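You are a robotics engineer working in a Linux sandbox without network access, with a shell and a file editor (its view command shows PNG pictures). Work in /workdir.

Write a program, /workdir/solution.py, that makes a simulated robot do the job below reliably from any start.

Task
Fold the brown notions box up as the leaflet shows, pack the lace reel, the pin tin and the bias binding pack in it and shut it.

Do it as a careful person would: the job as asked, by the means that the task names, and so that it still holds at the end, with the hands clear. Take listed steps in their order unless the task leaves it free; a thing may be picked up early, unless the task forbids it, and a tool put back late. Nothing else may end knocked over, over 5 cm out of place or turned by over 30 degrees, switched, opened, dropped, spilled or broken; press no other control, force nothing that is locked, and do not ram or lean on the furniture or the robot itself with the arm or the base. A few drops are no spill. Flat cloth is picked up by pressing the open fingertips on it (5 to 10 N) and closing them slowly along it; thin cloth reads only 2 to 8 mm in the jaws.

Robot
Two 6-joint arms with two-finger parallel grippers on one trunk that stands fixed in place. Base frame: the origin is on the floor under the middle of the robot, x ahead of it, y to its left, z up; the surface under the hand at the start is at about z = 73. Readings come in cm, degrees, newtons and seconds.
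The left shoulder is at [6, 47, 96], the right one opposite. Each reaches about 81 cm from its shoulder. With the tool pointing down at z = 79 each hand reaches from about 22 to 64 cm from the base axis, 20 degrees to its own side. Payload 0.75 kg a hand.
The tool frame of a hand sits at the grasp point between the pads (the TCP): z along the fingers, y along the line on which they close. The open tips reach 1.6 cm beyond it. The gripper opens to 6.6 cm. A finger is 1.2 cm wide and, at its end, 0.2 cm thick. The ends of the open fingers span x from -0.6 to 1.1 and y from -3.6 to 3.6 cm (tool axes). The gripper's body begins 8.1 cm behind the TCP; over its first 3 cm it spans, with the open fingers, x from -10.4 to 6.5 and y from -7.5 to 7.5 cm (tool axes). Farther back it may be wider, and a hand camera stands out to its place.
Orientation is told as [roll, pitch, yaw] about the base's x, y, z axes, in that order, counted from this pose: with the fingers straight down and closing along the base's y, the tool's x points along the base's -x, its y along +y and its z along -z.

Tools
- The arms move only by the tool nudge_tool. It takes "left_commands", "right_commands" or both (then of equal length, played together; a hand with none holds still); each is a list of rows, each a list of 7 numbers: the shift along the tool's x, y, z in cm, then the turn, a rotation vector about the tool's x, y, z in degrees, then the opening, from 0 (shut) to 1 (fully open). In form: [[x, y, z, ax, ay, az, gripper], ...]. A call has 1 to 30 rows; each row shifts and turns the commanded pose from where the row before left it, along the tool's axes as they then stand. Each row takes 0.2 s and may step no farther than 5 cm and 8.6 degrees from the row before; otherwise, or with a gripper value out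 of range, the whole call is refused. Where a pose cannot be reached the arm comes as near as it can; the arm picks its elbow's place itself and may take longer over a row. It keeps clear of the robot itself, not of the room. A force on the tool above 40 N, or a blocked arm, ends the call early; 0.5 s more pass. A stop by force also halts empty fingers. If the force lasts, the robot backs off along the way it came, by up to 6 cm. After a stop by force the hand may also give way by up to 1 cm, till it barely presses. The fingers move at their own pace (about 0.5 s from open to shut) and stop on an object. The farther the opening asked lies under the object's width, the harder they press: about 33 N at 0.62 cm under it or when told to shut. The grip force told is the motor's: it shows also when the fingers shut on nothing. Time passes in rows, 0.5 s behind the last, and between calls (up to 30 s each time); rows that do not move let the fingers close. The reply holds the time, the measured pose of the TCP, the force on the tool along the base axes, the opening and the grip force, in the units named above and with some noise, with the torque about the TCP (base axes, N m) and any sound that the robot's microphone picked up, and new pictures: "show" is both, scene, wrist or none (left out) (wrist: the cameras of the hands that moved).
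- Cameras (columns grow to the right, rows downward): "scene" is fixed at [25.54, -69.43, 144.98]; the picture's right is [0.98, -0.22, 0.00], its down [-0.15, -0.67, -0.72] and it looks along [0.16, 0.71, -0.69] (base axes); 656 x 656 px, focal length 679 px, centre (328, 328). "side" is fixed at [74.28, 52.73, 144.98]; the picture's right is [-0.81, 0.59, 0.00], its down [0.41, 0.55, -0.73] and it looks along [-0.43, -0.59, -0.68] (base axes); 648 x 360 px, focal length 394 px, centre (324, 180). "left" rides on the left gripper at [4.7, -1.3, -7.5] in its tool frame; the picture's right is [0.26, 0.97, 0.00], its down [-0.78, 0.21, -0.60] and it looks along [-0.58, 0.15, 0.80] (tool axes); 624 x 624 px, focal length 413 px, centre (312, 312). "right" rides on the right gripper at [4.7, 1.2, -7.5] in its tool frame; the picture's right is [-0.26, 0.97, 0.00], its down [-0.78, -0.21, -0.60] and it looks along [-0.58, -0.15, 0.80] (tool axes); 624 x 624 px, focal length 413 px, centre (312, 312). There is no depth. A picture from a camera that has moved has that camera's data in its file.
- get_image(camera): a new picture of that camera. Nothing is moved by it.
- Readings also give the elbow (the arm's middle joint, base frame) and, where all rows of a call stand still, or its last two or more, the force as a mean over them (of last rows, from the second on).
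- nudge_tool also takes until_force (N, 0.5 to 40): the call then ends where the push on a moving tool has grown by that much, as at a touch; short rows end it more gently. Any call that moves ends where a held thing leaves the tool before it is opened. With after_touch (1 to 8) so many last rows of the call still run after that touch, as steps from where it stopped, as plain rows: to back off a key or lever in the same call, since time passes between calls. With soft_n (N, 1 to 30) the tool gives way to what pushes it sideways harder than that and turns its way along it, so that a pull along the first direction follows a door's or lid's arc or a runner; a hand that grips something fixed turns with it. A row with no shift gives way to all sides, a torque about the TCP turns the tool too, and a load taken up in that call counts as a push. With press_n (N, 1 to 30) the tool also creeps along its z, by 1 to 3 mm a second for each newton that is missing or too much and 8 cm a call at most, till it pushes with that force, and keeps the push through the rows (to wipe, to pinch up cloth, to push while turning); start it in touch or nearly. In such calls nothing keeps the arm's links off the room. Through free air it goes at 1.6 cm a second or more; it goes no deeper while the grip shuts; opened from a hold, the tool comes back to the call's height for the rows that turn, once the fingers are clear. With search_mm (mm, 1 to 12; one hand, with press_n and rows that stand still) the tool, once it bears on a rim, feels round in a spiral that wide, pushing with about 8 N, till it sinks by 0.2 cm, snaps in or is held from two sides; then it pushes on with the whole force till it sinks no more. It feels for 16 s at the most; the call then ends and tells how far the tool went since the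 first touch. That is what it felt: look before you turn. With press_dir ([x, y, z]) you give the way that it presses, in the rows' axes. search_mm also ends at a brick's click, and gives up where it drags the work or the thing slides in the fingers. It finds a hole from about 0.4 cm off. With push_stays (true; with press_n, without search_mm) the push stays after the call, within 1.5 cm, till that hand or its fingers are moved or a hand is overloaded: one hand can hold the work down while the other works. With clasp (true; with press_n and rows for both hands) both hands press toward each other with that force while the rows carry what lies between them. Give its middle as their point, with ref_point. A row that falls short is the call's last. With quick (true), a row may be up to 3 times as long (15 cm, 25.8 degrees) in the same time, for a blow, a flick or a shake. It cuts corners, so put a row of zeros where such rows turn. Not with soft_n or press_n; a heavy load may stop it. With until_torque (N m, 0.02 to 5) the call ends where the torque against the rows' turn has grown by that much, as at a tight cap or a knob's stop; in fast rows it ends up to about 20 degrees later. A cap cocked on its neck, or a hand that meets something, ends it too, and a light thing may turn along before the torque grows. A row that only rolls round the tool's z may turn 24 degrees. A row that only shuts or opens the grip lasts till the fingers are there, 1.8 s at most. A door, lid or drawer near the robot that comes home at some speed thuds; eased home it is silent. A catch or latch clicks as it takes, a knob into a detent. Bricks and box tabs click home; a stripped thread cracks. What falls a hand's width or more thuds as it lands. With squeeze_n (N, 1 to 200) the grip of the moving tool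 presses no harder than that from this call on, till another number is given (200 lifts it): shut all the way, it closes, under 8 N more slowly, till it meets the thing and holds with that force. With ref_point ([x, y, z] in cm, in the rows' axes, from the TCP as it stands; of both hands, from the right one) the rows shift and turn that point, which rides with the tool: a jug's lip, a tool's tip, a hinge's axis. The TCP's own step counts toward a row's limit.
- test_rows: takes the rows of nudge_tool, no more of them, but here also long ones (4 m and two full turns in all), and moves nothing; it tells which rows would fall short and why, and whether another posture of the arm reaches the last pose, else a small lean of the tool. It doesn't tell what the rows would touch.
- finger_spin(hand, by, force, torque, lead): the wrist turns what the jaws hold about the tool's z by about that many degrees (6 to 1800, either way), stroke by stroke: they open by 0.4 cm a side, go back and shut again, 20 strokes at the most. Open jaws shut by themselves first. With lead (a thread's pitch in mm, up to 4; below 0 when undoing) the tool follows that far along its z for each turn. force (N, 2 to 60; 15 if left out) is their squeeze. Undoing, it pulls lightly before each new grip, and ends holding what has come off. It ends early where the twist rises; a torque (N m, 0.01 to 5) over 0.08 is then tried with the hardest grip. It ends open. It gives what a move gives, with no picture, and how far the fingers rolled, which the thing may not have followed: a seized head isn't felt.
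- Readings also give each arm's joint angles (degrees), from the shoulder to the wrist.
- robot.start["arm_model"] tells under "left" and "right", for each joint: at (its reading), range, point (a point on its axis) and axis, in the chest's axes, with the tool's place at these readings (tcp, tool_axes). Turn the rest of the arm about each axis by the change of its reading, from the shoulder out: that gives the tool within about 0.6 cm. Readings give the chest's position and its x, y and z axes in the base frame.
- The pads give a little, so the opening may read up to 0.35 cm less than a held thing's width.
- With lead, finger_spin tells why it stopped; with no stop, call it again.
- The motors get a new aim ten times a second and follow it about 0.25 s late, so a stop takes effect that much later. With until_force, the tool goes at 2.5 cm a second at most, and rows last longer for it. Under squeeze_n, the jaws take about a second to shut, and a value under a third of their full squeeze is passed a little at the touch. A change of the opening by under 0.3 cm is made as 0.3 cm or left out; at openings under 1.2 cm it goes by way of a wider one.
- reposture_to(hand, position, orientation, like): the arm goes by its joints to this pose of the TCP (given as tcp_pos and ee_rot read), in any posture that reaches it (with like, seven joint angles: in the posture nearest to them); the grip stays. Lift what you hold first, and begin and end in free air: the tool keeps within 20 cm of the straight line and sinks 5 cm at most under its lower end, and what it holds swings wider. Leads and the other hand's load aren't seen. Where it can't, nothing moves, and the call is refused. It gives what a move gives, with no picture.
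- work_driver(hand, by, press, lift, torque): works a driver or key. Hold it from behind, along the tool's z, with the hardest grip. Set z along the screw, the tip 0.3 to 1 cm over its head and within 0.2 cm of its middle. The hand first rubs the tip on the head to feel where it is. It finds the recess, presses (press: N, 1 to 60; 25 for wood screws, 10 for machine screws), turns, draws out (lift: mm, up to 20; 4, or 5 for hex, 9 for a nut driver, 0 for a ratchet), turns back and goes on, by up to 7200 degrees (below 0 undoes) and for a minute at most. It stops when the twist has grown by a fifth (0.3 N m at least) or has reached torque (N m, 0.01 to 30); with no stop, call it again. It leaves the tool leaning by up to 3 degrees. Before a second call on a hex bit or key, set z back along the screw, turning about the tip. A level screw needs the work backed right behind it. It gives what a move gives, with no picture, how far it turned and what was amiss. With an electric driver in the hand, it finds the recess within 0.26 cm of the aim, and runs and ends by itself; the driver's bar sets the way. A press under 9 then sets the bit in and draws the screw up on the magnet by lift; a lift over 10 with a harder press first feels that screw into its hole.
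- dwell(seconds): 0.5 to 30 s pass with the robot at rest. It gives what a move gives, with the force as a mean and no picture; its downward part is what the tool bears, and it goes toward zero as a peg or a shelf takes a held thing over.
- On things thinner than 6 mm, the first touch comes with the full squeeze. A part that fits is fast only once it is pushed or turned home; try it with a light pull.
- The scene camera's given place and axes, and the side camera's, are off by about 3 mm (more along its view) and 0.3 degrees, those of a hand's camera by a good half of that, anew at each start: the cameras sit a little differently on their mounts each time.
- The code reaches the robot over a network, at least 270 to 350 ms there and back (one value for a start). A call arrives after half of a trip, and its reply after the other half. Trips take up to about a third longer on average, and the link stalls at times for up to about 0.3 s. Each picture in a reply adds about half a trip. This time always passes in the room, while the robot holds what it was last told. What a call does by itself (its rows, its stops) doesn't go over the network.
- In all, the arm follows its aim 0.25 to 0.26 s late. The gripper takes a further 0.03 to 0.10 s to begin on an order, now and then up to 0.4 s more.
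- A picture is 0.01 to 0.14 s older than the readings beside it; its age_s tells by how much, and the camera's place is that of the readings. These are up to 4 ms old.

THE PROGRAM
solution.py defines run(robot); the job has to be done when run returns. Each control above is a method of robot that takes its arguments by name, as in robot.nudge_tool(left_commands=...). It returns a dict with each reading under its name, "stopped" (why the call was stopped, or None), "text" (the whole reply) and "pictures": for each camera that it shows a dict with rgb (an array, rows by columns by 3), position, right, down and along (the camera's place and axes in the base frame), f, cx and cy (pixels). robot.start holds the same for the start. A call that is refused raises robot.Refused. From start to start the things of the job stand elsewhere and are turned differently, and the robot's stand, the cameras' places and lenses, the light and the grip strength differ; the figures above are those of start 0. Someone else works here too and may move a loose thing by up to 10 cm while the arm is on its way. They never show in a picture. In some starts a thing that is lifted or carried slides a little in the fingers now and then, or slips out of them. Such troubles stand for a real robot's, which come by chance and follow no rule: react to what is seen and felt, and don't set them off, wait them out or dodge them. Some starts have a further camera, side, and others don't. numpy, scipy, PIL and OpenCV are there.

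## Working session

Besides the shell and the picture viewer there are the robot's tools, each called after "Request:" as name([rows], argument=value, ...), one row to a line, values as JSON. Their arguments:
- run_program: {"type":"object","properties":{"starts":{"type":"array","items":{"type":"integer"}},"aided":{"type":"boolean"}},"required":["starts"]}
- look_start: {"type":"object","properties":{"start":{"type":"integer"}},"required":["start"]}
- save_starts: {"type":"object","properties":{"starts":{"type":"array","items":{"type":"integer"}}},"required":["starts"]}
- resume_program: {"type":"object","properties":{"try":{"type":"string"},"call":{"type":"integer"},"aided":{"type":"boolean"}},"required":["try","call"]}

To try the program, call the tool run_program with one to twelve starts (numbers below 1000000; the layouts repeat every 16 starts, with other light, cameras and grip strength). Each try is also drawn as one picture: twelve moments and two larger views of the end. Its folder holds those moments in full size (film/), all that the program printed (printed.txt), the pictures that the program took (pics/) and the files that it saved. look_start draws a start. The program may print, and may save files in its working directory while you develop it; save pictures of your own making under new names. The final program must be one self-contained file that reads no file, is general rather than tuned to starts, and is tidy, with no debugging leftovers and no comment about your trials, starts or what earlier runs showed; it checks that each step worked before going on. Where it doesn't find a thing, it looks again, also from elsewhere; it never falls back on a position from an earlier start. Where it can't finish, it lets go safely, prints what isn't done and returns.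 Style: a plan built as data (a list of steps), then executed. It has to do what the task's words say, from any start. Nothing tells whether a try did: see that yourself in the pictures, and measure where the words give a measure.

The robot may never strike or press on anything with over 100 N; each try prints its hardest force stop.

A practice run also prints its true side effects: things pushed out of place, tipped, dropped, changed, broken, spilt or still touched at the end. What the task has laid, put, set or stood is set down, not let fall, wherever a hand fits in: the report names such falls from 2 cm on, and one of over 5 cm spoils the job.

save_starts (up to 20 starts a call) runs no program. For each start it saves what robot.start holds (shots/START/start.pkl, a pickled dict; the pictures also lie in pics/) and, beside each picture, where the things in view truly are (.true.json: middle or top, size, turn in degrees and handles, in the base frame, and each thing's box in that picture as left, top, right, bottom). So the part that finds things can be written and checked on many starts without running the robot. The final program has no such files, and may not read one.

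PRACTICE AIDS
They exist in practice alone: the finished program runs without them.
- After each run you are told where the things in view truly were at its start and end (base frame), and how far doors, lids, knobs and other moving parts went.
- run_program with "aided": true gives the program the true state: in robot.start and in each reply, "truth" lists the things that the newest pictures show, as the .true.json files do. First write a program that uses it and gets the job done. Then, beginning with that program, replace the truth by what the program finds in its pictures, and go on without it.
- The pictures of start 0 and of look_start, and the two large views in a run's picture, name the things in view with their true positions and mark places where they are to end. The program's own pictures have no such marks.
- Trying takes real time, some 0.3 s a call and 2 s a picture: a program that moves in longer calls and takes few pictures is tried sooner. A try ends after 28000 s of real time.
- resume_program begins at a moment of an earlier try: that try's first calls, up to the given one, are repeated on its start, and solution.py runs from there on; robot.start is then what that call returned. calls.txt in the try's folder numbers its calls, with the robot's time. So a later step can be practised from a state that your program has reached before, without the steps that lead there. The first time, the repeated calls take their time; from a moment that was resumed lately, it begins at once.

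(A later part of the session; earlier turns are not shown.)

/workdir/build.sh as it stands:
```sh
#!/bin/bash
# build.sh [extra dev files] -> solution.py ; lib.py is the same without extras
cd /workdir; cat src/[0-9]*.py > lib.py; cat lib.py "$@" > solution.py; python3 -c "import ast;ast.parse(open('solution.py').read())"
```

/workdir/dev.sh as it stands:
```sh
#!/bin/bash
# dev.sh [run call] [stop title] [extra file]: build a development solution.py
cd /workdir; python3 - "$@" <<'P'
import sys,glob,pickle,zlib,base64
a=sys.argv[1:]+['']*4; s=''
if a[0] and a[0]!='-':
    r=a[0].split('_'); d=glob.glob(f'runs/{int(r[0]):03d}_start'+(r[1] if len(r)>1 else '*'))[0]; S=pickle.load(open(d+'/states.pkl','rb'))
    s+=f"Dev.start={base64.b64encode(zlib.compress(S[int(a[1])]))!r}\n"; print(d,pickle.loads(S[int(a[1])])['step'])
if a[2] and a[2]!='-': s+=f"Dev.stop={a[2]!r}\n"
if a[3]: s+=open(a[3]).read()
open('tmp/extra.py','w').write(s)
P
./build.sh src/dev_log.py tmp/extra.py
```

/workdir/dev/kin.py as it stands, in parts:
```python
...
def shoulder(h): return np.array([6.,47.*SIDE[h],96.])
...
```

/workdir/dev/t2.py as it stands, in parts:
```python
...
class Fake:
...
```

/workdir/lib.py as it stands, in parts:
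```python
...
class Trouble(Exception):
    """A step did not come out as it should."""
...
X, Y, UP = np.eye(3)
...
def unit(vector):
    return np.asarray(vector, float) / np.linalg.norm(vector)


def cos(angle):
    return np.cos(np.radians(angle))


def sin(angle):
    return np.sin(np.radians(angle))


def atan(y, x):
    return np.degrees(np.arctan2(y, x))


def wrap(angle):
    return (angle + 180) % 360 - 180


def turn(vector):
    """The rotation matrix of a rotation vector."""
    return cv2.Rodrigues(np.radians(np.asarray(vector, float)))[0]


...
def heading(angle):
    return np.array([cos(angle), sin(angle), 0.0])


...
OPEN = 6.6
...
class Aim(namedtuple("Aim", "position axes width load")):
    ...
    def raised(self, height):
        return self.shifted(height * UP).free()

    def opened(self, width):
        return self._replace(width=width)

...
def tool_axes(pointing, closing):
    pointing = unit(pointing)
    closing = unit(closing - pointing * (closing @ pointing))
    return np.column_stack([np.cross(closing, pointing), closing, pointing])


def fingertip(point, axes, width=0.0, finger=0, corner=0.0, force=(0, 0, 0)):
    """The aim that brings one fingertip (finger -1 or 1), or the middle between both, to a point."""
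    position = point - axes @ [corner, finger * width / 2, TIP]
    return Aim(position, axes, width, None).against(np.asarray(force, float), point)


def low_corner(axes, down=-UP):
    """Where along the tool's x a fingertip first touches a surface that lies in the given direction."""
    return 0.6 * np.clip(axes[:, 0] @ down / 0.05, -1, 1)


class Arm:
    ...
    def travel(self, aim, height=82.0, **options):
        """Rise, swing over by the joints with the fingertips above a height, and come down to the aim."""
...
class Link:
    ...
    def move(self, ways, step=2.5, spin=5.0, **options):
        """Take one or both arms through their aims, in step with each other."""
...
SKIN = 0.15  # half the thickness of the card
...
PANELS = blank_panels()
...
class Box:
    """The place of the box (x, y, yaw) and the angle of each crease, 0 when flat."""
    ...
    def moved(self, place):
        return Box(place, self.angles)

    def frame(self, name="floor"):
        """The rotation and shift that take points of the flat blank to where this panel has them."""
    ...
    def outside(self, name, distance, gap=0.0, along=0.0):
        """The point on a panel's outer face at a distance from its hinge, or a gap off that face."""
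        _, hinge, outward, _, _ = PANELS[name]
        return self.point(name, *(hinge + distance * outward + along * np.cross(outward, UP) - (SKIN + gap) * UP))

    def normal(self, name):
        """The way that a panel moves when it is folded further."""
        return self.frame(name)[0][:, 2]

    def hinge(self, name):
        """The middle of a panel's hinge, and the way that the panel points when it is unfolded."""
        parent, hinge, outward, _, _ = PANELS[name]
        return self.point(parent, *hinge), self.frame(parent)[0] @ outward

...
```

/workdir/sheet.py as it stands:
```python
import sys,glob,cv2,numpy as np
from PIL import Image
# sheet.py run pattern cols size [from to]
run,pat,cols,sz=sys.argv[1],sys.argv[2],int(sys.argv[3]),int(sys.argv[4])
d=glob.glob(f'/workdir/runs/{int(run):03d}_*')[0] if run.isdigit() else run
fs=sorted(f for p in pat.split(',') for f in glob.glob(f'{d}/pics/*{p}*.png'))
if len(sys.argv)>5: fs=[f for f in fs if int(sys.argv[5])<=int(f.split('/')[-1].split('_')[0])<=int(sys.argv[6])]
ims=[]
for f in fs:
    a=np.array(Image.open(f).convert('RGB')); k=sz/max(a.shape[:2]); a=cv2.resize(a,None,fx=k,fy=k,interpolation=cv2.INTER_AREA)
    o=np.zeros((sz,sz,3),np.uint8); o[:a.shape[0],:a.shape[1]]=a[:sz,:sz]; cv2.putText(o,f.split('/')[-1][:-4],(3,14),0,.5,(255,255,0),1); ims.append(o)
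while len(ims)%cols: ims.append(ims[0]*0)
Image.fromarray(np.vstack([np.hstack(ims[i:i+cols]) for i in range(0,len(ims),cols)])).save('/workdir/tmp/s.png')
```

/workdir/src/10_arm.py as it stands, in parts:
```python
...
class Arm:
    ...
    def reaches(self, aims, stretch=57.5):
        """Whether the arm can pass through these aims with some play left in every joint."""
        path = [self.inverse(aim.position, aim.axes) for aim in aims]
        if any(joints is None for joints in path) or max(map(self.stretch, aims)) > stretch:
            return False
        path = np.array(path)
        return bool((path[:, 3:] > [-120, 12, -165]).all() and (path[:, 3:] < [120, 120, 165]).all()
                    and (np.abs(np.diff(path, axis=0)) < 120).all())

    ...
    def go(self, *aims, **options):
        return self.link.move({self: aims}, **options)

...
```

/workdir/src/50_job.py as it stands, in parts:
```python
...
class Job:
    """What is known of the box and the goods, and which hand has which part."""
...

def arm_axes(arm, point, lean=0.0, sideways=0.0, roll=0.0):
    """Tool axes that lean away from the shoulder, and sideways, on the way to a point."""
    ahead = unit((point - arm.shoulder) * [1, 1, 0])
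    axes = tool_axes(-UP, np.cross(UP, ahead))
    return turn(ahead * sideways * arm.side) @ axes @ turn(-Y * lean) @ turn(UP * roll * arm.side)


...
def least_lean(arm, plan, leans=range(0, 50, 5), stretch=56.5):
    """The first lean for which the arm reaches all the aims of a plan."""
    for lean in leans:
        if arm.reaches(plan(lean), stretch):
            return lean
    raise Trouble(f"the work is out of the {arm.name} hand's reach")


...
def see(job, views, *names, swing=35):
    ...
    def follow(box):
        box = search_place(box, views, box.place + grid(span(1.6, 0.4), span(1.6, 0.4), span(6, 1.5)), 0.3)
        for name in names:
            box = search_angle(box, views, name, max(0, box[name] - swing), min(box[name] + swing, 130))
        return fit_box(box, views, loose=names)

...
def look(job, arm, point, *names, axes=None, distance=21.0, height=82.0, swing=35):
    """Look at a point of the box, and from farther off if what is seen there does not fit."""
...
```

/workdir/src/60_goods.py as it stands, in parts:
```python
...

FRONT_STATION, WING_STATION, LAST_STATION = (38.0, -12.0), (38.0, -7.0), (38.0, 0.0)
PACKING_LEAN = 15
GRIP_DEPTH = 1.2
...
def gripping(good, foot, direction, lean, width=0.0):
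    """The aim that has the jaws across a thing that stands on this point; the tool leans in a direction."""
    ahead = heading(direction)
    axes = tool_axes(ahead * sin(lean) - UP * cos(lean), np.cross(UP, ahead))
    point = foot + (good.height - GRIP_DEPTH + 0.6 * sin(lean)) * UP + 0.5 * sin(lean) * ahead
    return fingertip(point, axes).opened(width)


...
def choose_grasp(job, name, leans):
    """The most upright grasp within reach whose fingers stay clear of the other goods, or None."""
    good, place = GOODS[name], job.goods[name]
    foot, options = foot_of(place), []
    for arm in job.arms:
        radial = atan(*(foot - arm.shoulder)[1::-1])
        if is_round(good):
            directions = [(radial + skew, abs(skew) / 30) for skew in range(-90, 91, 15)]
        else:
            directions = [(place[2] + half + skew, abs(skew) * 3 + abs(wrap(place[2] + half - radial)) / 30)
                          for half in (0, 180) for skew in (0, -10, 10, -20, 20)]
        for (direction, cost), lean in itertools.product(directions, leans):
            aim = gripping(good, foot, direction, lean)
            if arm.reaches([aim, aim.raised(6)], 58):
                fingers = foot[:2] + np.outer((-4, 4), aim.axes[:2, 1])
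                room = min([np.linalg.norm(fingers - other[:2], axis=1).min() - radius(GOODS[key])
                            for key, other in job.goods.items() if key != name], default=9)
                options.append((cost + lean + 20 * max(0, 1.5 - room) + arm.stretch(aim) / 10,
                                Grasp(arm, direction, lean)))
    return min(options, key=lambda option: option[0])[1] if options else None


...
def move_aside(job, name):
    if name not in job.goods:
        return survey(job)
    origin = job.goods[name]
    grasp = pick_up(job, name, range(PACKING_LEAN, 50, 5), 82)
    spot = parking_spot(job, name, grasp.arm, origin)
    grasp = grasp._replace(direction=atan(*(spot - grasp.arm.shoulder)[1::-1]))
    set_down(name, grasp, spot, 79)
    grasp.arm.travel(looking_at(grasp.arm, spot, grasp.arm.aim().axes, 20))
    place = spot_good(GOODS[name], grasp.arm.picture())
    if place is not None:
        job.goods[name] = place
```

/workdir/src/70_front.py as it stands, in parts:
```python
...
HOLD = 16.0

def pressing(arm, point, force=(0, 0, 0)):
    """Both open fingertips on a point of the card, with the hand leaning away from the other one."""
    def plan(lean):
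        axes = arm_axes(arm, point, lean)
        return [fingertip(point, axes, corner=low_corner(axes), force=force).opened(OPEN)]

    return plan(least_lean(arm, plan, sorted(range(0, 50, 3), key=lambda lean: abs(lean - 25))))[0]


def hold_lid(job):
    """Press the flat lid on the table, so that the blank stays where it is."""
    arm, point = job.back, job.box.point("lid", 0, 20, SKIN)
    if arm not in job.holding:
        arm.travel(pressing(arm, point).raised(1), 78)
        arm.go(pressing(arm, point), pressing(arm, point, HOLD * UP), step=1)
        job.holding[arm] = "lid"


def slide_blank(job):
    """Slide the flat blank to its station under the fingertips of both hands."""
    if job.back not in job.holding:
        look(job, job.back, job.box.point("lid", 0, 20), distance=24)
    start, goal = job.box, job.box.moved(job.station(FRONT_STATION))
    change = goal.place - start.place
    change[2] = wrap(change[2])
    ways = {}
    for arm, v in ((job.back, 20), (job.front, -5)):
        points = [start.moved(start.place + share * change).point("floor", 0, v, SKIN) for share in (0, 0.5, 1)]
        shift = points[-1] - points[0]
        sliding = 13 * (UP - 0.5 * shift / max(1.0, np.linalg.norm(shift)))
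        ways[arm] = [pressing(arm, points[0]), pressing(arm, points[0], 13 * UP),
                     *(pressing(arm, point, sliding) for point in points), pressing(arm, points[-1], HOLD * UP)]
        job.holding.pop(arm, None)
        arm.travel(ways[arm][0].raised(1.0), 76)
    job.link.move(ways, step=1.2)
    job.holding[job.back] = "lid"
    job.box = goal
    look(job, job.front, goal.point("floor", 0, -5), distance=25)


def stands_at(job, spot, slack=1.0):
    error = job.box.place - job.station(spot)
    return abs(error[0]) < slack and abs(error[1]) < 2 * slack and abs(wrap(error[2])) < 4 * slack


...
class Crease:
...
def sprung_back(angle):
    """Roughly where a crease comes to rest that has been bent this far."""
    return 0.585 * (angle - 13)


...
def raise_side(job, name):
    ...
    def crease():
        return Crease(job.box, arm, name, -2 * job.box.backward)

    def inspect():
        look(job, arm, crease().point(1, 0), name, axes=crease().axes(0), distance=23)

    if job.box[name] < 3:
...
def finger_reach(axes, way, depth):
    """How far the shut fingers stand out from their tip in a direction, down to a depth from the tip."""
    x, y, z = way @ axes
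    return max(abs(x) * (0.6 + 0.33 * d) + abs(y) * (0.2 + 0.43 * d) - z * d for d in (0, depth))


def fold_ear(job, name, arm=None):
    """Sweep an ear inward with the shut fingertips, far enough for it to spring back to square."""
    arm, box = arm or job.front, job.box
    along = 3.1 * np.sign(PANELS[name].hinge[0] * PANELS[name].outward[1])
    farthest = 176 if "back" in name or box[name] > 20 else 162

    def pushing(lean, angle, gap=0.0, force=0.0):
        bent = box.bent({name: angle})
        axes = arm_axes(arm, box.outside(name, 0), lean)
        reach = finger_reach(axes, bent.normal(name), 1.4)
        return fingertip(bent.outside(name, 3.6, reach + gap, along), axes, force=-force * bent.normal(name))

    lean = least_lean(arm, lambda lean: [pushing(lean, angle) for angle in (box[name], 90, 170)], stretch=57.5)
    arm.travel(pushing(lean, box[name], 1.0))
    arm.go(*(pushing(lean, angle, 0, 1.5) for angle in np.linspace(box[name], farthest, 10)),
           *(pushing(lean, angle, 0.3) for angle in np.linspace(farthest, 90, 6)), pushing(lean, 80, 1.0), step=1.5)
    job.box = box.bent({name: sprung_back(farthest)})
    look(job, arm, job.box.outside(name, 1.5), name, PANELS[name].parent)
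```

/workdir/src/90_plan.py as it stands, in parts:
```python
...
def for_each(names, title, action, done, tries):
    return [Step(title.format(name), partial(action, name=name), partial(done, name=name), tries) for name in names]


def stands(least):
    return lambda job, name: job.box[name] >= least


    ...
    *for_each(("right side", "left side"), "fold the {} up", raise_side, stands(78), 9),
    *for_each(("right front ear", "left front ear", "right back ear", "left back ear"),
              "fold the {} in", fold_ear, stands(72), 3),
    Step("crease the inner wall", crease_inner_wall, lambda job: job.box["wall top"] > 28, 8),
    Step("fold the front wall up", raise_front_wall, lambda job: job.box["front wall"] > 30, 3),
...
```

View /workdir/runs/079_start5/film.png

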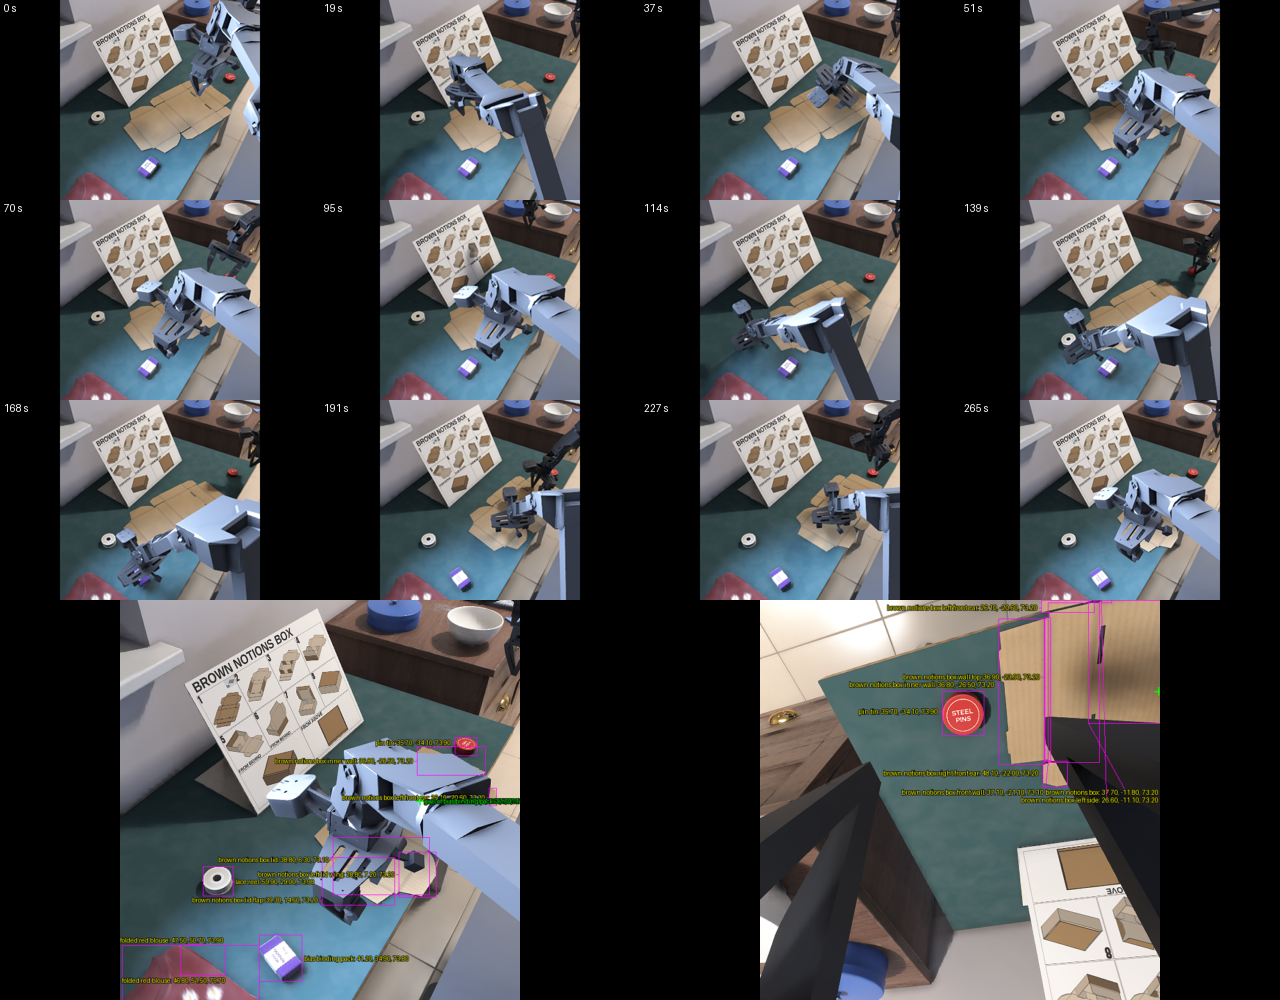

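```bash
cd /workdir && python3 - <<'E'
p='src/70_front.py'; s=open(p).read()
a=s.index('def pressing('); b=s.index('def hold_lid')
s=s[:a]+'''def pressing(arm, point, force=(0, 0, 0), direction=None):
    """Both open fingertips on a point of the card, with the hand leaning away from the other one."""
    def plan(lean):
        axes = leaning(bearing(arm, point) if direction is None else direction, lean)
        return [fingertip(point, axes, corner=low_corner(axes), force=force).opened(OPEN)]

    return plan(least_lean(arm, plan, sorted(range(0, 50, 3), key=lambda lean: abs(lean - 25))))[0]


'''+s[b:]
a=s.index('    ways = {}\n'); b=s.index('    job.link.move(ways, step=1.2)')
s=s[:a]+'''    ways, shares = {}, np.linspace(0, 1, 5)
    for arm, v in ((job.back, 20), (job.front, -5)):
        points = [start.moved(start.place + share * change).point("floor", 0, v, SKIN) for share in shares]
        directions = bearing(arm, points[2]) + (shares - 0.5) * change[2]
        shift = points[-1] - points[0]
        sliding = 13 * (UP - 0.55 * shift / max(0.5, np.linalg.norm(shift)))
        first, last = (partial(pressing, arm, points[end], direction=directions[end]) for end in (0, -1))
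        ways[arm] = [first(), first(13 * UP), *(pressing(arm, point, sliding, way) for point, way in zip(points, directions)),
                     *[last(sliding)] * 3, last(HOLD * UP)]
        job.holding.pop(arm, None)
        arm.travel(first().raised(1.0), 76)
'''+s[b:]
s=s.replace("abs(wrap(error[2])) < 4 * slack","abs(wrap(error[2])) < 5 * slack")
open(p,'w').write(s)
p='src/50_job.py'; s=open(p).read()
s=s.replace('''def arm_axes(arm, point, lean=0.0, sideways=0.0, roll=0.0):
    """Tool axes that lean away from the shoulder, and sideways, on the way to a point."""
    ahead = unit((point - arm.shoulder) * [1, 1, 0])
    axes = tool_axes(-UP, np.cross(UP, ahead))
    return turn(ahead * sideways * arm.side) @ axes @ turn(-Y * lean) @ turn(UP * roll * arm.side)
''','''def bearing(arm, point):
    return atan(point[1] - arm.shoulder[1], point[0] - arm.shoulder[0])


def leaning(direction, lean):
    """Tool axes with the fingers leaning in a direction and the jaws level."""
    return tool_axes(heading(direction) * sin(lean) - UP * cos(lean), heading(direction + 90))


def arm_axes(arm, point, lean=0.0, sideways=0.0, roll=0.0):
    """Tool axes that lean away from the shoulder, and sideways, on the way to a point."""
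    direction = bearing(arm, point)
    return turn(heading(direction) * sideways * arm.side) @ leaning(direction, lean) @ turn(UP * roll * arm.side)
''')
open(p,'w').write(s)
p='src/60_goods.py'; s=open(p).read()
s=s.replace('''    ahead = heading(direction)
    axes = tool_axes(ahead * sin(lean) - UP * cos(lean), np.cross(UP, ahead))
    point = foot + (good.height - GRIP_DEPTH + 0.6 * sin(lean)) * UP + 0.5 * sin(lean) * ahead
    return fingertip(point, axes).opened(width)''','''    point = foot + (good.height - GRIP_DEPTH + 0.6 * sin(lean)) * UP + 0.5 * sin(lean) * heading(direction)
    return fingertip(point, leaning(direction, lean)).opened(width)''')
s=s.replace("radial = atan(*(foot - arm.shoulder)[1::-1])","radial = bearing(arm, foot)").replace("direction=atan(*(spot - grasp.arm.shoulder)[1::-1])","direction=bearing(grasp.arm, spot)")
open(p,'w').write(s)
E
./dev.sh 78_5 94 "fold the right front ear"
```

```text
runs/078_start5 lay the blank ready
```

Request:
resume_program(try="078_start5", call=94, aided=true)

```text
start 5: the program crashed; ended at 229 s after 26 calls; force stops 0; side effects: notions box lid is still touched; picture: runs/080_start5/film.png
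truly, at the start (base frame, cm): brown notions box middle [43.2, -3.2, 73.1], turned -21.0 degrees; lace reel middle [71.1, 22.8, 73.9], turned 151.0 degrees; brown notions box inside top [43.3, -3.0, 73.3], turned -21.0 degrees; pin tin middle [35.5, -29.9, 73.9], turned 60.0 degrees; bias binding pack middle [41.3, 30.1, 73.8], turned -95.0 degrees; brown notions box inner wall middle [37.9, -17.0, 73.1], turned to 0.0 degrees (shut 90.0, open 0.0); brown notions box left front ear middle [29.5, -8.1, 73.1], turned to -0.0 degrees (shut 90.0, open 0.0); brown notions box wall top middle [38.9, -14.5, 73.1], turned to -0.0 degrees (shut 90.0, open 0.0); brown notions box front wall middle [39.9, -11.9, 73.1], turned to -0.0 degrees (shut 90.0, open 0.0); brown notions box left side middle [32.9, 0.8, 73.1], turned to 0.0 degrees (shut 90.0, open 0.0); brown notions box left back ear middle [36.2, 9.4, 73.1], turned to 0.0 degrees (shut 90.0, open 0.0); brown notions box left lid wing middle [40.5, 17.6, 73.1], turned to 0.0 degrees (shut 90.0, open 0.0); brown notions box right front ear middle [50.1, -16.0, 73.1], turned to -0.0 degrees (shut 90.0, open 0.0); brown notions box right side middle [53.6, -7.2, 73.1], turned to 0.0 degrees (shut 90.0, open 0.0); brown notions box lid middle [49.7, 13.7, 73.1], turned to -0.0 degrees (shut 90.0, open 0.0); brown notions box back wall middle [46.6, 5.5, 73.1], turned to -0.0 degrees (shut 90.0, open 0.0)
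truly, at the end (base frame, cm): brown notions box middle [38.6, -10.5, 73.2], turned -4.0 degrees; lace reel middle [59.9, 29.0, 73.9], turned 153.0 degrees; brown notions box inside top [38.6, -10.4, 73.3], turned -4.0 degrees; pin tin middle [35.7, -34.1, 73.9], turned 83.0 degrees; bias binding pack middle [41.2, 34.9, 73.8], turned -18.0 degrees; brown notions box lid middle [40.0, 7.5, 73.1], turned to 0.0 degrees (shut 90.0, open 0.0); brown notions box left lid wing middle [30.1, 8.6, 73.2], turned to 0.1 degrees (shut 90.0, open 0.0); brown notions box lid flap middle [40.6, 15.8, 73.2], turned to 0.1 degrees (shut 90.0, open 0.0); brown notions box back wall middle [39.3, -1.2, 73.1], turned to -0.0 degrees (shut 90.0, open 0.0); brown notions box left back ear middle [28.3, -0.5, 73.2], turned to 0.0 degrees (shut 90.0, open 0.0); brown notions box right front ear middle [48.8, -20.9, 73.8], turned to 0.0 degrees (shut 90.0, open 0.0); brown notions box right lid wing middle [50.0, 7.1, 73.2], turned to 0.1 degrees (shut 90.0, open 0.0); brown notions box right side middle [49.6, -11.4, 73.8], turned to 16.8 degrees (shut 90.0, open 0.0); brown notions box front wall middle [37.9, -19.8, 73.2], turned to 0.0 degrees (shut 90.0, open 0.0); brown notions box right back ear middle [50.2, -2.1, 73.8], turned to 0.0 degrees (shut 90.0, open 0.0); brown notions box wall top middle [37.7, -22.6, 73.2], turned to 0.0 degrees (shut 90.0, open 0.0)
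truly, parts that move: brown notions box inner wall turns from 90 (shut) to 0 (open) degrees: 0 at the start, 0 to 0 on the way, 0 at the end; brown notions box left front ear turns from 90 (shut) to 0 (open) degrees: -0 at the start, -0 to -0 on the way, 0 at the end; brown notions box wall top turns from 90 (shut) to 0 (open) degrees: -0 at the start, -0 to -0 on the way, 0 at the end; brown notions box front wall turns from 90 (shut) to 0 (open) degrees: -0 at the start, -0 to -0 on the way, 0 at the end; brown notions box left side turns from 90 (shut) to 0 (open) degrees: 0 at the start, 0 to 0 on the way, 0 at the end; brown notions box left back ear turns from 90 (shut) to 0 (open) degrees: 0 at the start, 0 to 0 on the way, 0 at the end; brown notions box left lid wing turns from 90 (shut) to 0 (open) degrees: 0 at the start, 0 to 0.1 on the way, 0.1 at the end; brown notions box right front ear turns from 90 (shut) to 0 (open) degrees: -0 at the start, -0 to -0 on the way, 0 at the end
94:lay the blank ready #103 t=196 [ 38.9 -10.5  -4.8] [ 0.3  0.1 -0.8]
Traceback (most recent call last):
  File "solution.py", line 1754, in run
    try: execute(job,PLAN[first:])
         ~~~~~~~^^^^^^^^^^^^^^^^^^
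  File "solution.py", line 1680, in execute
    if not carry_out(job, step):
           ~~~~~~~~~^^^^^^^^^^^
  File "solution.py", line 1741, in carry_out
    return _carry(job,step._replace(action=act))
  File "solution.py", line 1671, in carry_out
    step.action(job)
    ~~~~~~~~~~~^^^^^
  File "solution.py", line 1740, in act
    finally: compare(job,f'{n}:{step.title[:26]}')
             ~~~~~~~^^^^^^^^^^^^^^^^^^^^^^^^^^^^^^
  File "solution.py", line 1725, in compare
    if bad or abs(b[k]-Dev.last.get(k,0))>3: o.append(f'{s}={b[k]:.0f}'+(f'/{t:.0f}' if t is not None else '')+'!'*bad); Dev.last[k]=b[k]
                                                                                                               ~~~^~~~
TypeError: can't multiply sequence by non-int of type 'numpy.bool'
```

```bash
cd /workdir && sed -i "s/'!'\*bad)/'!'*int(bad))/" src/dev_log.py && ./dev.sh 80_5 103 -
```

```text
runs/080_start5 fold the right side up
```

Request:
resume_program(try="080_start5", call=103, aided=true)

```text
start 5: the program ran to its end; ended at 438 s after 123 calls; force stops 0; side effects: none; picture: runs/081_start5/film.png
truly, at the start (base frame, cm): brown notions box middle [43.2, -3.2, 73.1], turned -21.0 degrees; lace reel middle [71.1, 22.8, 73.9], turned 151.0 degrees; brown notions box inside top [43.3, -3.0, 73.3], turned -21.0 degrees; pin tin middle [35.5, -29.9, 73.9], turned 60.0 degrees; bias binding pack middle [41.3, 30.1, 73.8], turned -95.0 degrees; brown notions box inner wall middle [37.9, -17.0, 73.1], turned to 0.0 degrees (shut 90.0, open 0.0); brown notions box left front ear middle [29.5, -8.1, 73.1], turned to -0.0 degrees (shut 90.0, open 0.0); brown notions box wall top middle [38.9, -14.5, 73.1], turned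 to -0.0 degrees (shut 90.0, open 0.0); brown notions box front wall middle [39.9, -11.9, 73.1], turned to -0.0 degrees (shut 90.0, open 0.0); brown notions box left side middle [32.9, 0.8, 73.1], turned to 0.0 degrees (shut 90.0, open 0.0); brown notions box left back ear middle [36.2, 9.4, 73.1], turned to 0.0 degrees (shut 90.0, open 0.0); brown notions box left lid wing middle [40.5, 17.6, 73.1], turned to 0.0 degrees (shut 90.0, open 0.0); brown notions box right front ear middle [50.1, -16.0, 73.1], turned to -0.0 degrees (shut 90.0, open 0.0); brown notions box right side middle [53.6, -7.2, 73.1], turned to 0.0 degrees (shut 90.0, open 0.0); brown notions box lid middle [49.7, 13.7, 73.1], turned to -0.0 degrees (shut 90.0, open 0.0); brown notions box back wall middle [46.6, 5.5, 73.1], turned to -0.0 degrees (shut 90.0, open 0.0)
truly, at the end (base frame, cm): brown notions box middle [38.1, -10.5, 73.2], turned -7.0 degrees; lace reel middle [59.9, 29.0, 73.9], turned 153.0 degrees; brown notions box inside top [38.1, -10.3, 73.3], turned -7.0 degrees; pin tin middle [35.7, -34.1, 73.9], turned 83.0 degrees; bias binding pack middle [41.2, 34.9, 73.8], turned -18.0 degrees; brown notions box lid middle [40.5, 7.5, 73.1], turned to 0.0 degrees (shut 90.0, open 0.0); brown notions box left lid wing middle [30.6, 9.1, 73.2], turned to 0.1 degrees (shut 90.0, open 0.0); brown notions box left back ear middle [30.1, -0.1, 75.5], turned to -5.3 degrees (shut 90.0, open 0.0); brown notions box lid flap middle [41.5, 15.8, 73.2], turned to 0.1 degrees (shut 90.0, open 0.0); brown notions box back wall middle [39.3, -1.2, 73.2], turned to 0.2 degrees (shut 90.0, open 0.0); brown notions box right lid wing middle [50.4, 6.5, 73.2], turned to 0.1 degrees (shut 90.0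, open 0.0); brown notions box right back ear middle [48.1, -2.4, 75.5], turned to 0.8 degrees (shut 90.0, open 0.0); brown notions box left side middle [29.1, -9.3, 75.6], turned to 79.6 degrees (shut 90.0, open 0.0); brown notions box right side middle [46.9, -11.6, 75.6], turned to 84.7 degrees (shut 90.0, open 0.0); brown notions box left front ear middle [28.1, -18.7, 75.6], turned to 5.3 degrees (shut 90.0, open 0.0); brown notions box front wall middle [36.9, -19.7, 73.2], turned to -0.9 degrees (shut 90.0, open 0.0)
truly, parts that move: brown notions box inner wall turns from 90 (shut) to 0 (open) degrees: 0 at the start, 0 to 2.4 on the way, 0.9 at the end; brown notions box left front ear turns from 90 (shut) to 0 (open) degrees: -0 at the start, -16.1 to 6.1 on the way, 5.3 at the end; brown notions box wall top turns from 90 (shut) to 0 (open) degrees: -0 at the start, -0 to 2 on the way, 0.5 at the end; brown notions box front wall turns from 90 (shut) to 0 (open) degrees: -0 at the start, -6 to 0.3 on the way, -0.9 at the end; brown notions box left side turns from 90 (shut) to 0 (open) degrees: 0 at the start, -0.2 to 144.9 on the way, 79.6 at the end; brown notions box left back ear turns from 90 (shut) to 0 (open) degrees: 0 at the start, -16.2 to 0.4 on the way, -5.3 at the end; brown notions box left lid wing turns from 90 (shut) to 0 (open) degrees: 0 at the start, 0 to 0.1 on the way, 0.1 at the end; brown notions box right front ear turns from 90 (shut) to 0 (open) degrees: -0 at the start, -18.3 to 18.2 on the way, 7.7 at the end
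103:fold the right side up #119 t=227 [ 38.9 -10.4  -4.6] [ 0.2  0.1 -0.6] RS=20/17
119:fold the right side up #130 t=248 [ 38.7 -10.4  -5.2] [ 0.2  0.1 -0.2] RS=27/25
130:fold the right side up #137 t=265 [ 38.7 -10.4  -5.7] [ 0.3  0.2 -0.7] RS=67/67
137:fold the right side up #145 t=281 [ 38.6 -10.4  -5.6] [ 0.2  0.2 -0.6] RS=78/81 RF=0/-5! RB=0/-5!
145:fold the right side up #153 t=296 [ 38.6 -10.4  -5.7] [ 0.2  0.2 -0.7] RS=89/85! RF=0/-8! RB=0/-8!
153:fold the left side up #169 t=325 [ 38.6 -10.5  -5.7] [ 0.1 -0.  -0.7] LS=22/20 RB=0/-8!
169:fold the left side up #180 t=347 [ 38.8 -10.4  -5.4] [ 0.2 -0.  -0.4] LS=34/32 RB=0/-8!
180:fold the left side up #187 t=362 [ 38.6 -10.5  -5.7] [ 0.1  0.  -0.7] LS=68/68 RB=0/-8!
187:fold the left side up #195 t=378 [ 38.7 -10.4  -5.5] [-0.   0.  -0.5] LS=84/80! LF=0/-5! LB=0/-5! RB=0/-8!
195:fold the right front ear i #200 t=388 [ 37.6 -10.5  -9.7] [ 0.2  0.1 -0.7] RS=85/85 RF=80/11! LB=0/-5!
200:fold the left front ear in #205 t=398 [ 38.7 -10.3  -6.8] [ 0.2 -0.  -0.8] LS=80/80 LF=95/5! LB=0/-5! RB=0/-8!
205:fold the right back ear in #210 t=411 [ 38.1 -10.   -8.3] [ 0.   0.5 -1.3] RS=111/85! RF=80/8! LB=0/-5! RB=119/1!
   #211 right hand out of reach, approached as far as the arm can: row 6 (row 6: the arm would meet the other arm; sho
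210:fold the left back ear in #211 t=414 [ 38.1 -10.   -8.3] 
fold the left back ear in: an arm fell short of its aim
   #215 right hand out of reach, approached as far as the arm can: row 2 (row 2: the arm would meet the other arm; sho
214:fold the left back ear in #215 t=420 [ 38.1 -10.   -8.3] 
fold the left back ear in: an arm fell short of its aim
   #219 right hand out of reach, approached as far as the arm can: row 2 (row 2: the arm would meet the other arm; sho
218:fold the left back ear in #219 t=426 [ 38.1 -10.   -8.3] 
fold the left back ear in: an arm fell short of its aim
Not done: fold the left back ear in; crease the inner wall; fold the front wall up; roll the inner wall over; lock the tabs
   #224 left hand out of reach, approached as far as the arm can: row 3 (row 3: the arm would meet the other arm; shor
   #226 left hand out of reach, approached as far as the arm can: row 2 (row 2: the arm would meet the other arm; shor
```

```bash
cd /workdir && grep -n "def ear" -A22 dev/ops.py; grep -n "ear" dev/e3[0-9].py dev/e2[0-9].py dev/e1[5-9].py | cut -c1-260 | head -20; python3 sheet.py 81 right 6 260 | tail -3; ls runs/081_start5/pics | tail -20
```

```text
103:    def ear(s,h,k,top=152):
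104-        side=PANELS[k][0]; su=PANELS[side][2][0]; ev=PANELS[k][2][1]
105-        def P(f,g=0,z=0,th=86):
106-            R,_=s.b.but(**{side:90 if su>0 else 86,k:f}).T(k); p=s.b.but(**{side:th,k:f}).pt(k,su*(8.65+2.7),ev*(6.57+4.3))
107-            return at(p+z*UP,frame(-su*R[:,0],sg*R[:,2]),g=g,xc=0)
108-        best=None
109-        for sg in(1,-1):
110-            Q=[ik(h,*P(f)[:2]) for f in range(0,top+1,8)]
111-            if any(q is None for q in Q): raise RuntimeError('ear far')
112-            Q=np.array(Q)
113-            if np.abs(np.diff(Q[:,5])).max()<90 and np.abs(Q[:,5]).max()<170:
114-                sc=P(0)[1][:,0]@s.b.hinge(k)[1]
115-                if best is None or sc>best[0]: best=(sc,sg)
116-        sg=best[1]; print('  ear',k,best); G=lambda *W,**kw:s.go(**{h:list(W)},**kw)
117-        s.travel(h,P(0,4.5,4),z=83); G(P(0,4.5),*[P(0)]*4,step=1.5,log=0); s.peek(h,'held')
118-        G(*[P(f) for f in np.linspace(0,top,23)],turn=7.2); s.peek(h,'turned')
119-        G(*[P(f,th=85) for f in np.linspace(top,92,9)],*[P(92,2.5,th=85)]*3,P(92,2.5,4,th=85),turn=7.2,log=0); s.see(h,'done')
120-    def move(s,h,p,yaw,q,yaw2=None,w=4):
121-        def RR(p,y):
122-            d=np.r_[cs(y),0]; sg=1 if frame(-UP,d)[:,0]@(shoulder(h)-p)>0 else -1
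123-            for lam in range(0,-50,-5):
124-                R=frame(-UP,sg*d)@Ry(lam)
125-                if ok(h,[at(p,R),at(p+9*UP,R)],58): return R
dev/e31.py:8:    for k in('LB','RB'): s.ear('right',k)
dev/e32.py:3:    s.ear('right','RB')
dev/e35.py:4:    for k in('LB','RB'): ear_sweep(s,'left',k,slant(s,-1,20),79)
dev/e37.py:5:    for k in('LB','RB'): ear_sweep(s,'left',k,slant(s,-1,20),79)
dev/e39.py:5:    for k in('LB','RB'): ear_sweep(s,'left',k,slant(s,-1,20),79,176)
179_right.json
179_right.png
188_right.json
188_right.png
190_right.json
190_right.png
206_right.json
206_right.png
218_right.json
218_right.png
226_right.json
226_right.png
234_right.json
234_right.png
240_right.json
240_right.png
245_right.json
245_right.png
251_right.json
251_right.png
```

```bash
cd /workdir && python3 - <<'E'
p='src/70_front.py'; s=open(p).read()
a=s.index('def fold_ear(')
s=s[:a]+'''def ear_point(box, name, distance, height, gap):
    """A point by an ear, at a distance from its hinge and a height above the floor."""
    return box.outside(name, distance, gap, height * np.sign(PANELS[name].hinge[0] * PANELS[name].outward[1]))


def turn_ear(job, arm, name):
    """Take an ear by its faces and turn it in, far enough for it to spring back to about square."""
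    box = job.box.bent({PANELS[name].parent: 87})
    angles = np.linspace(box[name], 152 if "front" in name else 160, 21)

    def holding(lean, sense, angle, width=0.0):
        bent = box.bent({name: angle})
        ahead = bent.frame(name)[0] @ PANELS[name].outward
        axes = leaning(atan(ahead[1], ahead[0]), lean) @ turn(UP * sense)
        return fingertip(ear_point(bent, name, 4.1, 2.8, -SKIN), axes).opened(width)

    for lean, sense in [(lean, sense) for sense in (180, 0) for lean in (0, 6, 12)]:
        if arm.reaches([holding(lean, sense, angle) for angle in angles], 57.5 if lean < 12 else 59.3):
            break
    else:
        raise Trouble(f"the {name} is out of reach")
    holding = partial(holding, lean, sense)
    arm.travel(holding(angles[0], 4.5), 81)
    arm.go(*[holding(angles[0])] * 4, *map(holding, angles), holding(angles[-1]), spin=8.2, squeeze_n=200)
    arm.go(*map(holding, np.linspace(angles[-1], 90, 10)), *[holding(90, 2.5)] * 3, holding(90, 2.5).raised(4), spin=8.2)
    job.box = job.box.bent({name: sprung_back(angles[-1])})


def sweep_ear(job, arm, name):
    """Push a half folded ear right back against its side with the shut fingertips."""
    box = job.box

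    def pushing(lean, angle, gap=0.0, force=0.0):
        bent = box.bent({name: angle})
        axes = arm_axes(arm, box.outside(name, 0), lean)
        reach = finger_reach(axes, bent.normal(name), 1.4)
        return fingertip(ear_point(bent, name, 3.6, 3.1, reach + gap), axes, force=-force * bent.normal(name))

    lean = least_lean(arm, lambda lean: [pushing(lean, angle) for angle in (box[name], 90, 170)], stretch=57.5)
    arm.travel(pushing(lean, box[name], 1.0))
    arm.go(*(pushing(lean, angle, 0, 1.5) for angle in np.linspace(box[name], 176, 10)), pushing(lean, 176, 0, 3),
           *(pushing(lean, angle, 0.3) for angle in np.linspace(176, 90, 6)), pushing(lean, 80, 1.0), step=1.5)
    job.box = box.bent({name: sprung_back(172)})


def fold_ear(job, name):
    hold_lid(job)
    arm = job.front
    (turn_ear if job.box[name] < 60 else sweep_ear)(job, arm, name)
    look(job, arm, job.box.outside(name, 1.5), name, PANELS[name].parent, swing=100)
'''
s=s.replace('''    """Press the flat lid on the table, so that the blank stays where it is."""
    arm, point = job.back, job.box.point("lid", 0, 20, SKIN)
    if arm not in job.holding:
''','''    """Press the far end of the flat lid on the table, so that the blank stays where it is."""
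    arm, point = job.back, job.box.point("flap", 0, 26.5, SKIN)
    if job.holding.get(arm) != "flap":
''').replace('''        job.holding[arm] = "lid"


def slide''','''        job.holding[arm] = "flap"


def slide''')
s=s.replace('''        look(job, arm, crease().point(1, 0), name, axes=crease().axes(0), distance=23)
''','''        ears = [ear for ear in PANELS if PANELS[ear].parent == name and job.box[name] > 70]
        look(job, arm, crease().point(1, 0), name, *ears, axes=crease().axes(0), distance=23)
''')
s=s.replace("abs(error[1]) < 2 * slack","abs(error[1]) < 1.5 * slack")
open(p,'w').write(s)
p='src/50_job.py'; s=open(p).read()
s=s.replace("max(0, box[name] - swing), min(box[name] + swing, 130))","max(-18 * (\"ear\" in name), box[name] - swing), min(box[name] + swing, 112))")
open(p,'w').write(s)
p='src/10_arm.py'; s=open(p).read()
s=s.replace("[-120, 12, -165]","[-120, 12, -170]").replace("[120, 120, 165]","[120, 120, 170]")
open(p,'w').write(s)
p='src/60_goods.py'; s=open(p).read()
s=s.replace("= (38.0, -12.0), (38.0, -7.0)","= (37.6, -14.0), (38.0, -7.0)")
open(p,'w').write(s)
p='src/90_plan.py'; s=open(p).read()
s=s.replace('''    *for_each(("right front ear", "left front ear", "right back ear", "left back ear"),
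              "fold the {} in", fold_ear, stands(72), 3),
''','''    *for_each(("right front ear", "left front ear"), "fold the {} in", fold_ear, stands(72), 3),
    *for_each(("right back ear", "left back ear"), "fold the {} in", fold_ear, stands(85), 4),
''')
open(p,'w').write(s)
E
./dev.sh - - -; python3 - <<'E'
import sys; sys.path.insert(0,'dev')
from ld import *
job=Job(Fake(0))
for place in ([37.6,-14,0],[38.6,-12.5,5],[36.6,-15.5,-5],[37.6,14,180]):
  job.box=Box(place); arm=job.front
  for name in ("right front ear", "left front ear","right back ear", "left back ear"):
    box = job.box.bent({PANELS[name].parent: 87}); angles = np.linspace(box[name], 152 if "front" in name else 160, 21)
    def holding(lean, sense, angle, width=0.0):
        bent = box.bent({name: angle})
        ahead = bent.frame(name)[0] @ PANELS[name].outward
        axes = leaning(atan(ahead[1], ahead[0]), lean) @ turn(UP * sense)
        return fingertip(ear_point(bent, name, 4.1, 2.8, -SKIN), axes).opened(width)
    print(place,name,[(l,s) for s in (180,0) for l in (0,6,12) if arm.reaches([holding(l,s,a) for a in angles],57.5 if l<12 else 59.3)], holding(0,180,0).position, holding(0,180,0).axes[:,0])
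E
```

```text
[37.6, -14, 0] right front ear [(0, 180), (6, 180), (12, 180)] [ 46.4  -24.67  77.55] [ 0. -1.  0.]
[37.6, -14, 0] left front ear [(0, 0), (6, 0), (12, 0)] [ 28.8  -24.67  77.55] [ 0. -1.  0.]
[37.6, -14, 0] right back ear [(12, 180)] [46.4  -3.33 77.55] [0. 1. 0.]
[37.6, -14, 0] left back ear [(0, 0), (6, 0), (12, 0)] [28.8  -3.33 77.55] [0. 1. 0.]
[38.6, -12.5, 5] right front ear [(0, 180), (6, 180), (12, 180)] [ 48.29 -22.36  77.55] [ 0.09 -1.    0.  ]
[38.6, -12.5, 5] left front ear [(0, 0), (6, 0), (12, 0)] [ 30.77 -23.9   77.55] [ 0.09 -1.    0.  ]
[38.6, -12.5, 5] right back ear [(12, 180)] [46.43 -1.1  77.55] [-0.09  1.    0.  ]
[38.6, -12.5, 5] left back ear [(0, 0), (6, 0), (12, 0)] [28.91 -2.64 77.55] [-0.09  1.    0.  ]
[36.6, -15.5, -5] right front ear [(0, 180), (6, 180), (12, 180)] [ 44.43 -26.9   77.55] [-0.09 -1.    0.  ]
[36.6, -15.5, -5] left front ear [(0, 0), (6, 0), (12, 0)] [ 26.91 -25.36  77.55] [-0.09 -1.    0.  ]
[36.6, -15.5, -5] right back ear [(6, 180), (12, 180)] [46.29 -5.64 77.55] [0.09 1.   0.  ]
[36.6, -15.5, -5] left back ear [(0, 0), (6, 0), (12, 0)] [28.77 -4.1  77.55] [0.09 1.   0.  ]
[37.6, 14, 180] right front ear [(0, 0), (6, 0), (12, 0)] [28.8  24.67 77.55] [0. 1. 0.]
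[37.6, 14, 180] left front ear [(0, 180), (6, 180), (12, 180)] [46.4  24.67 77.55] [0. 1. 0.]
[37.6, 14, 180] right back ear [(0, 0), (6, 0), (12, 0)] [28.8   3.33 77.55] [-0. -1.  0.]
[37.6, 14, 180] left back ear [(12, 180)] [46.4   3.33 77.55] [-0. -1.  0.]
```

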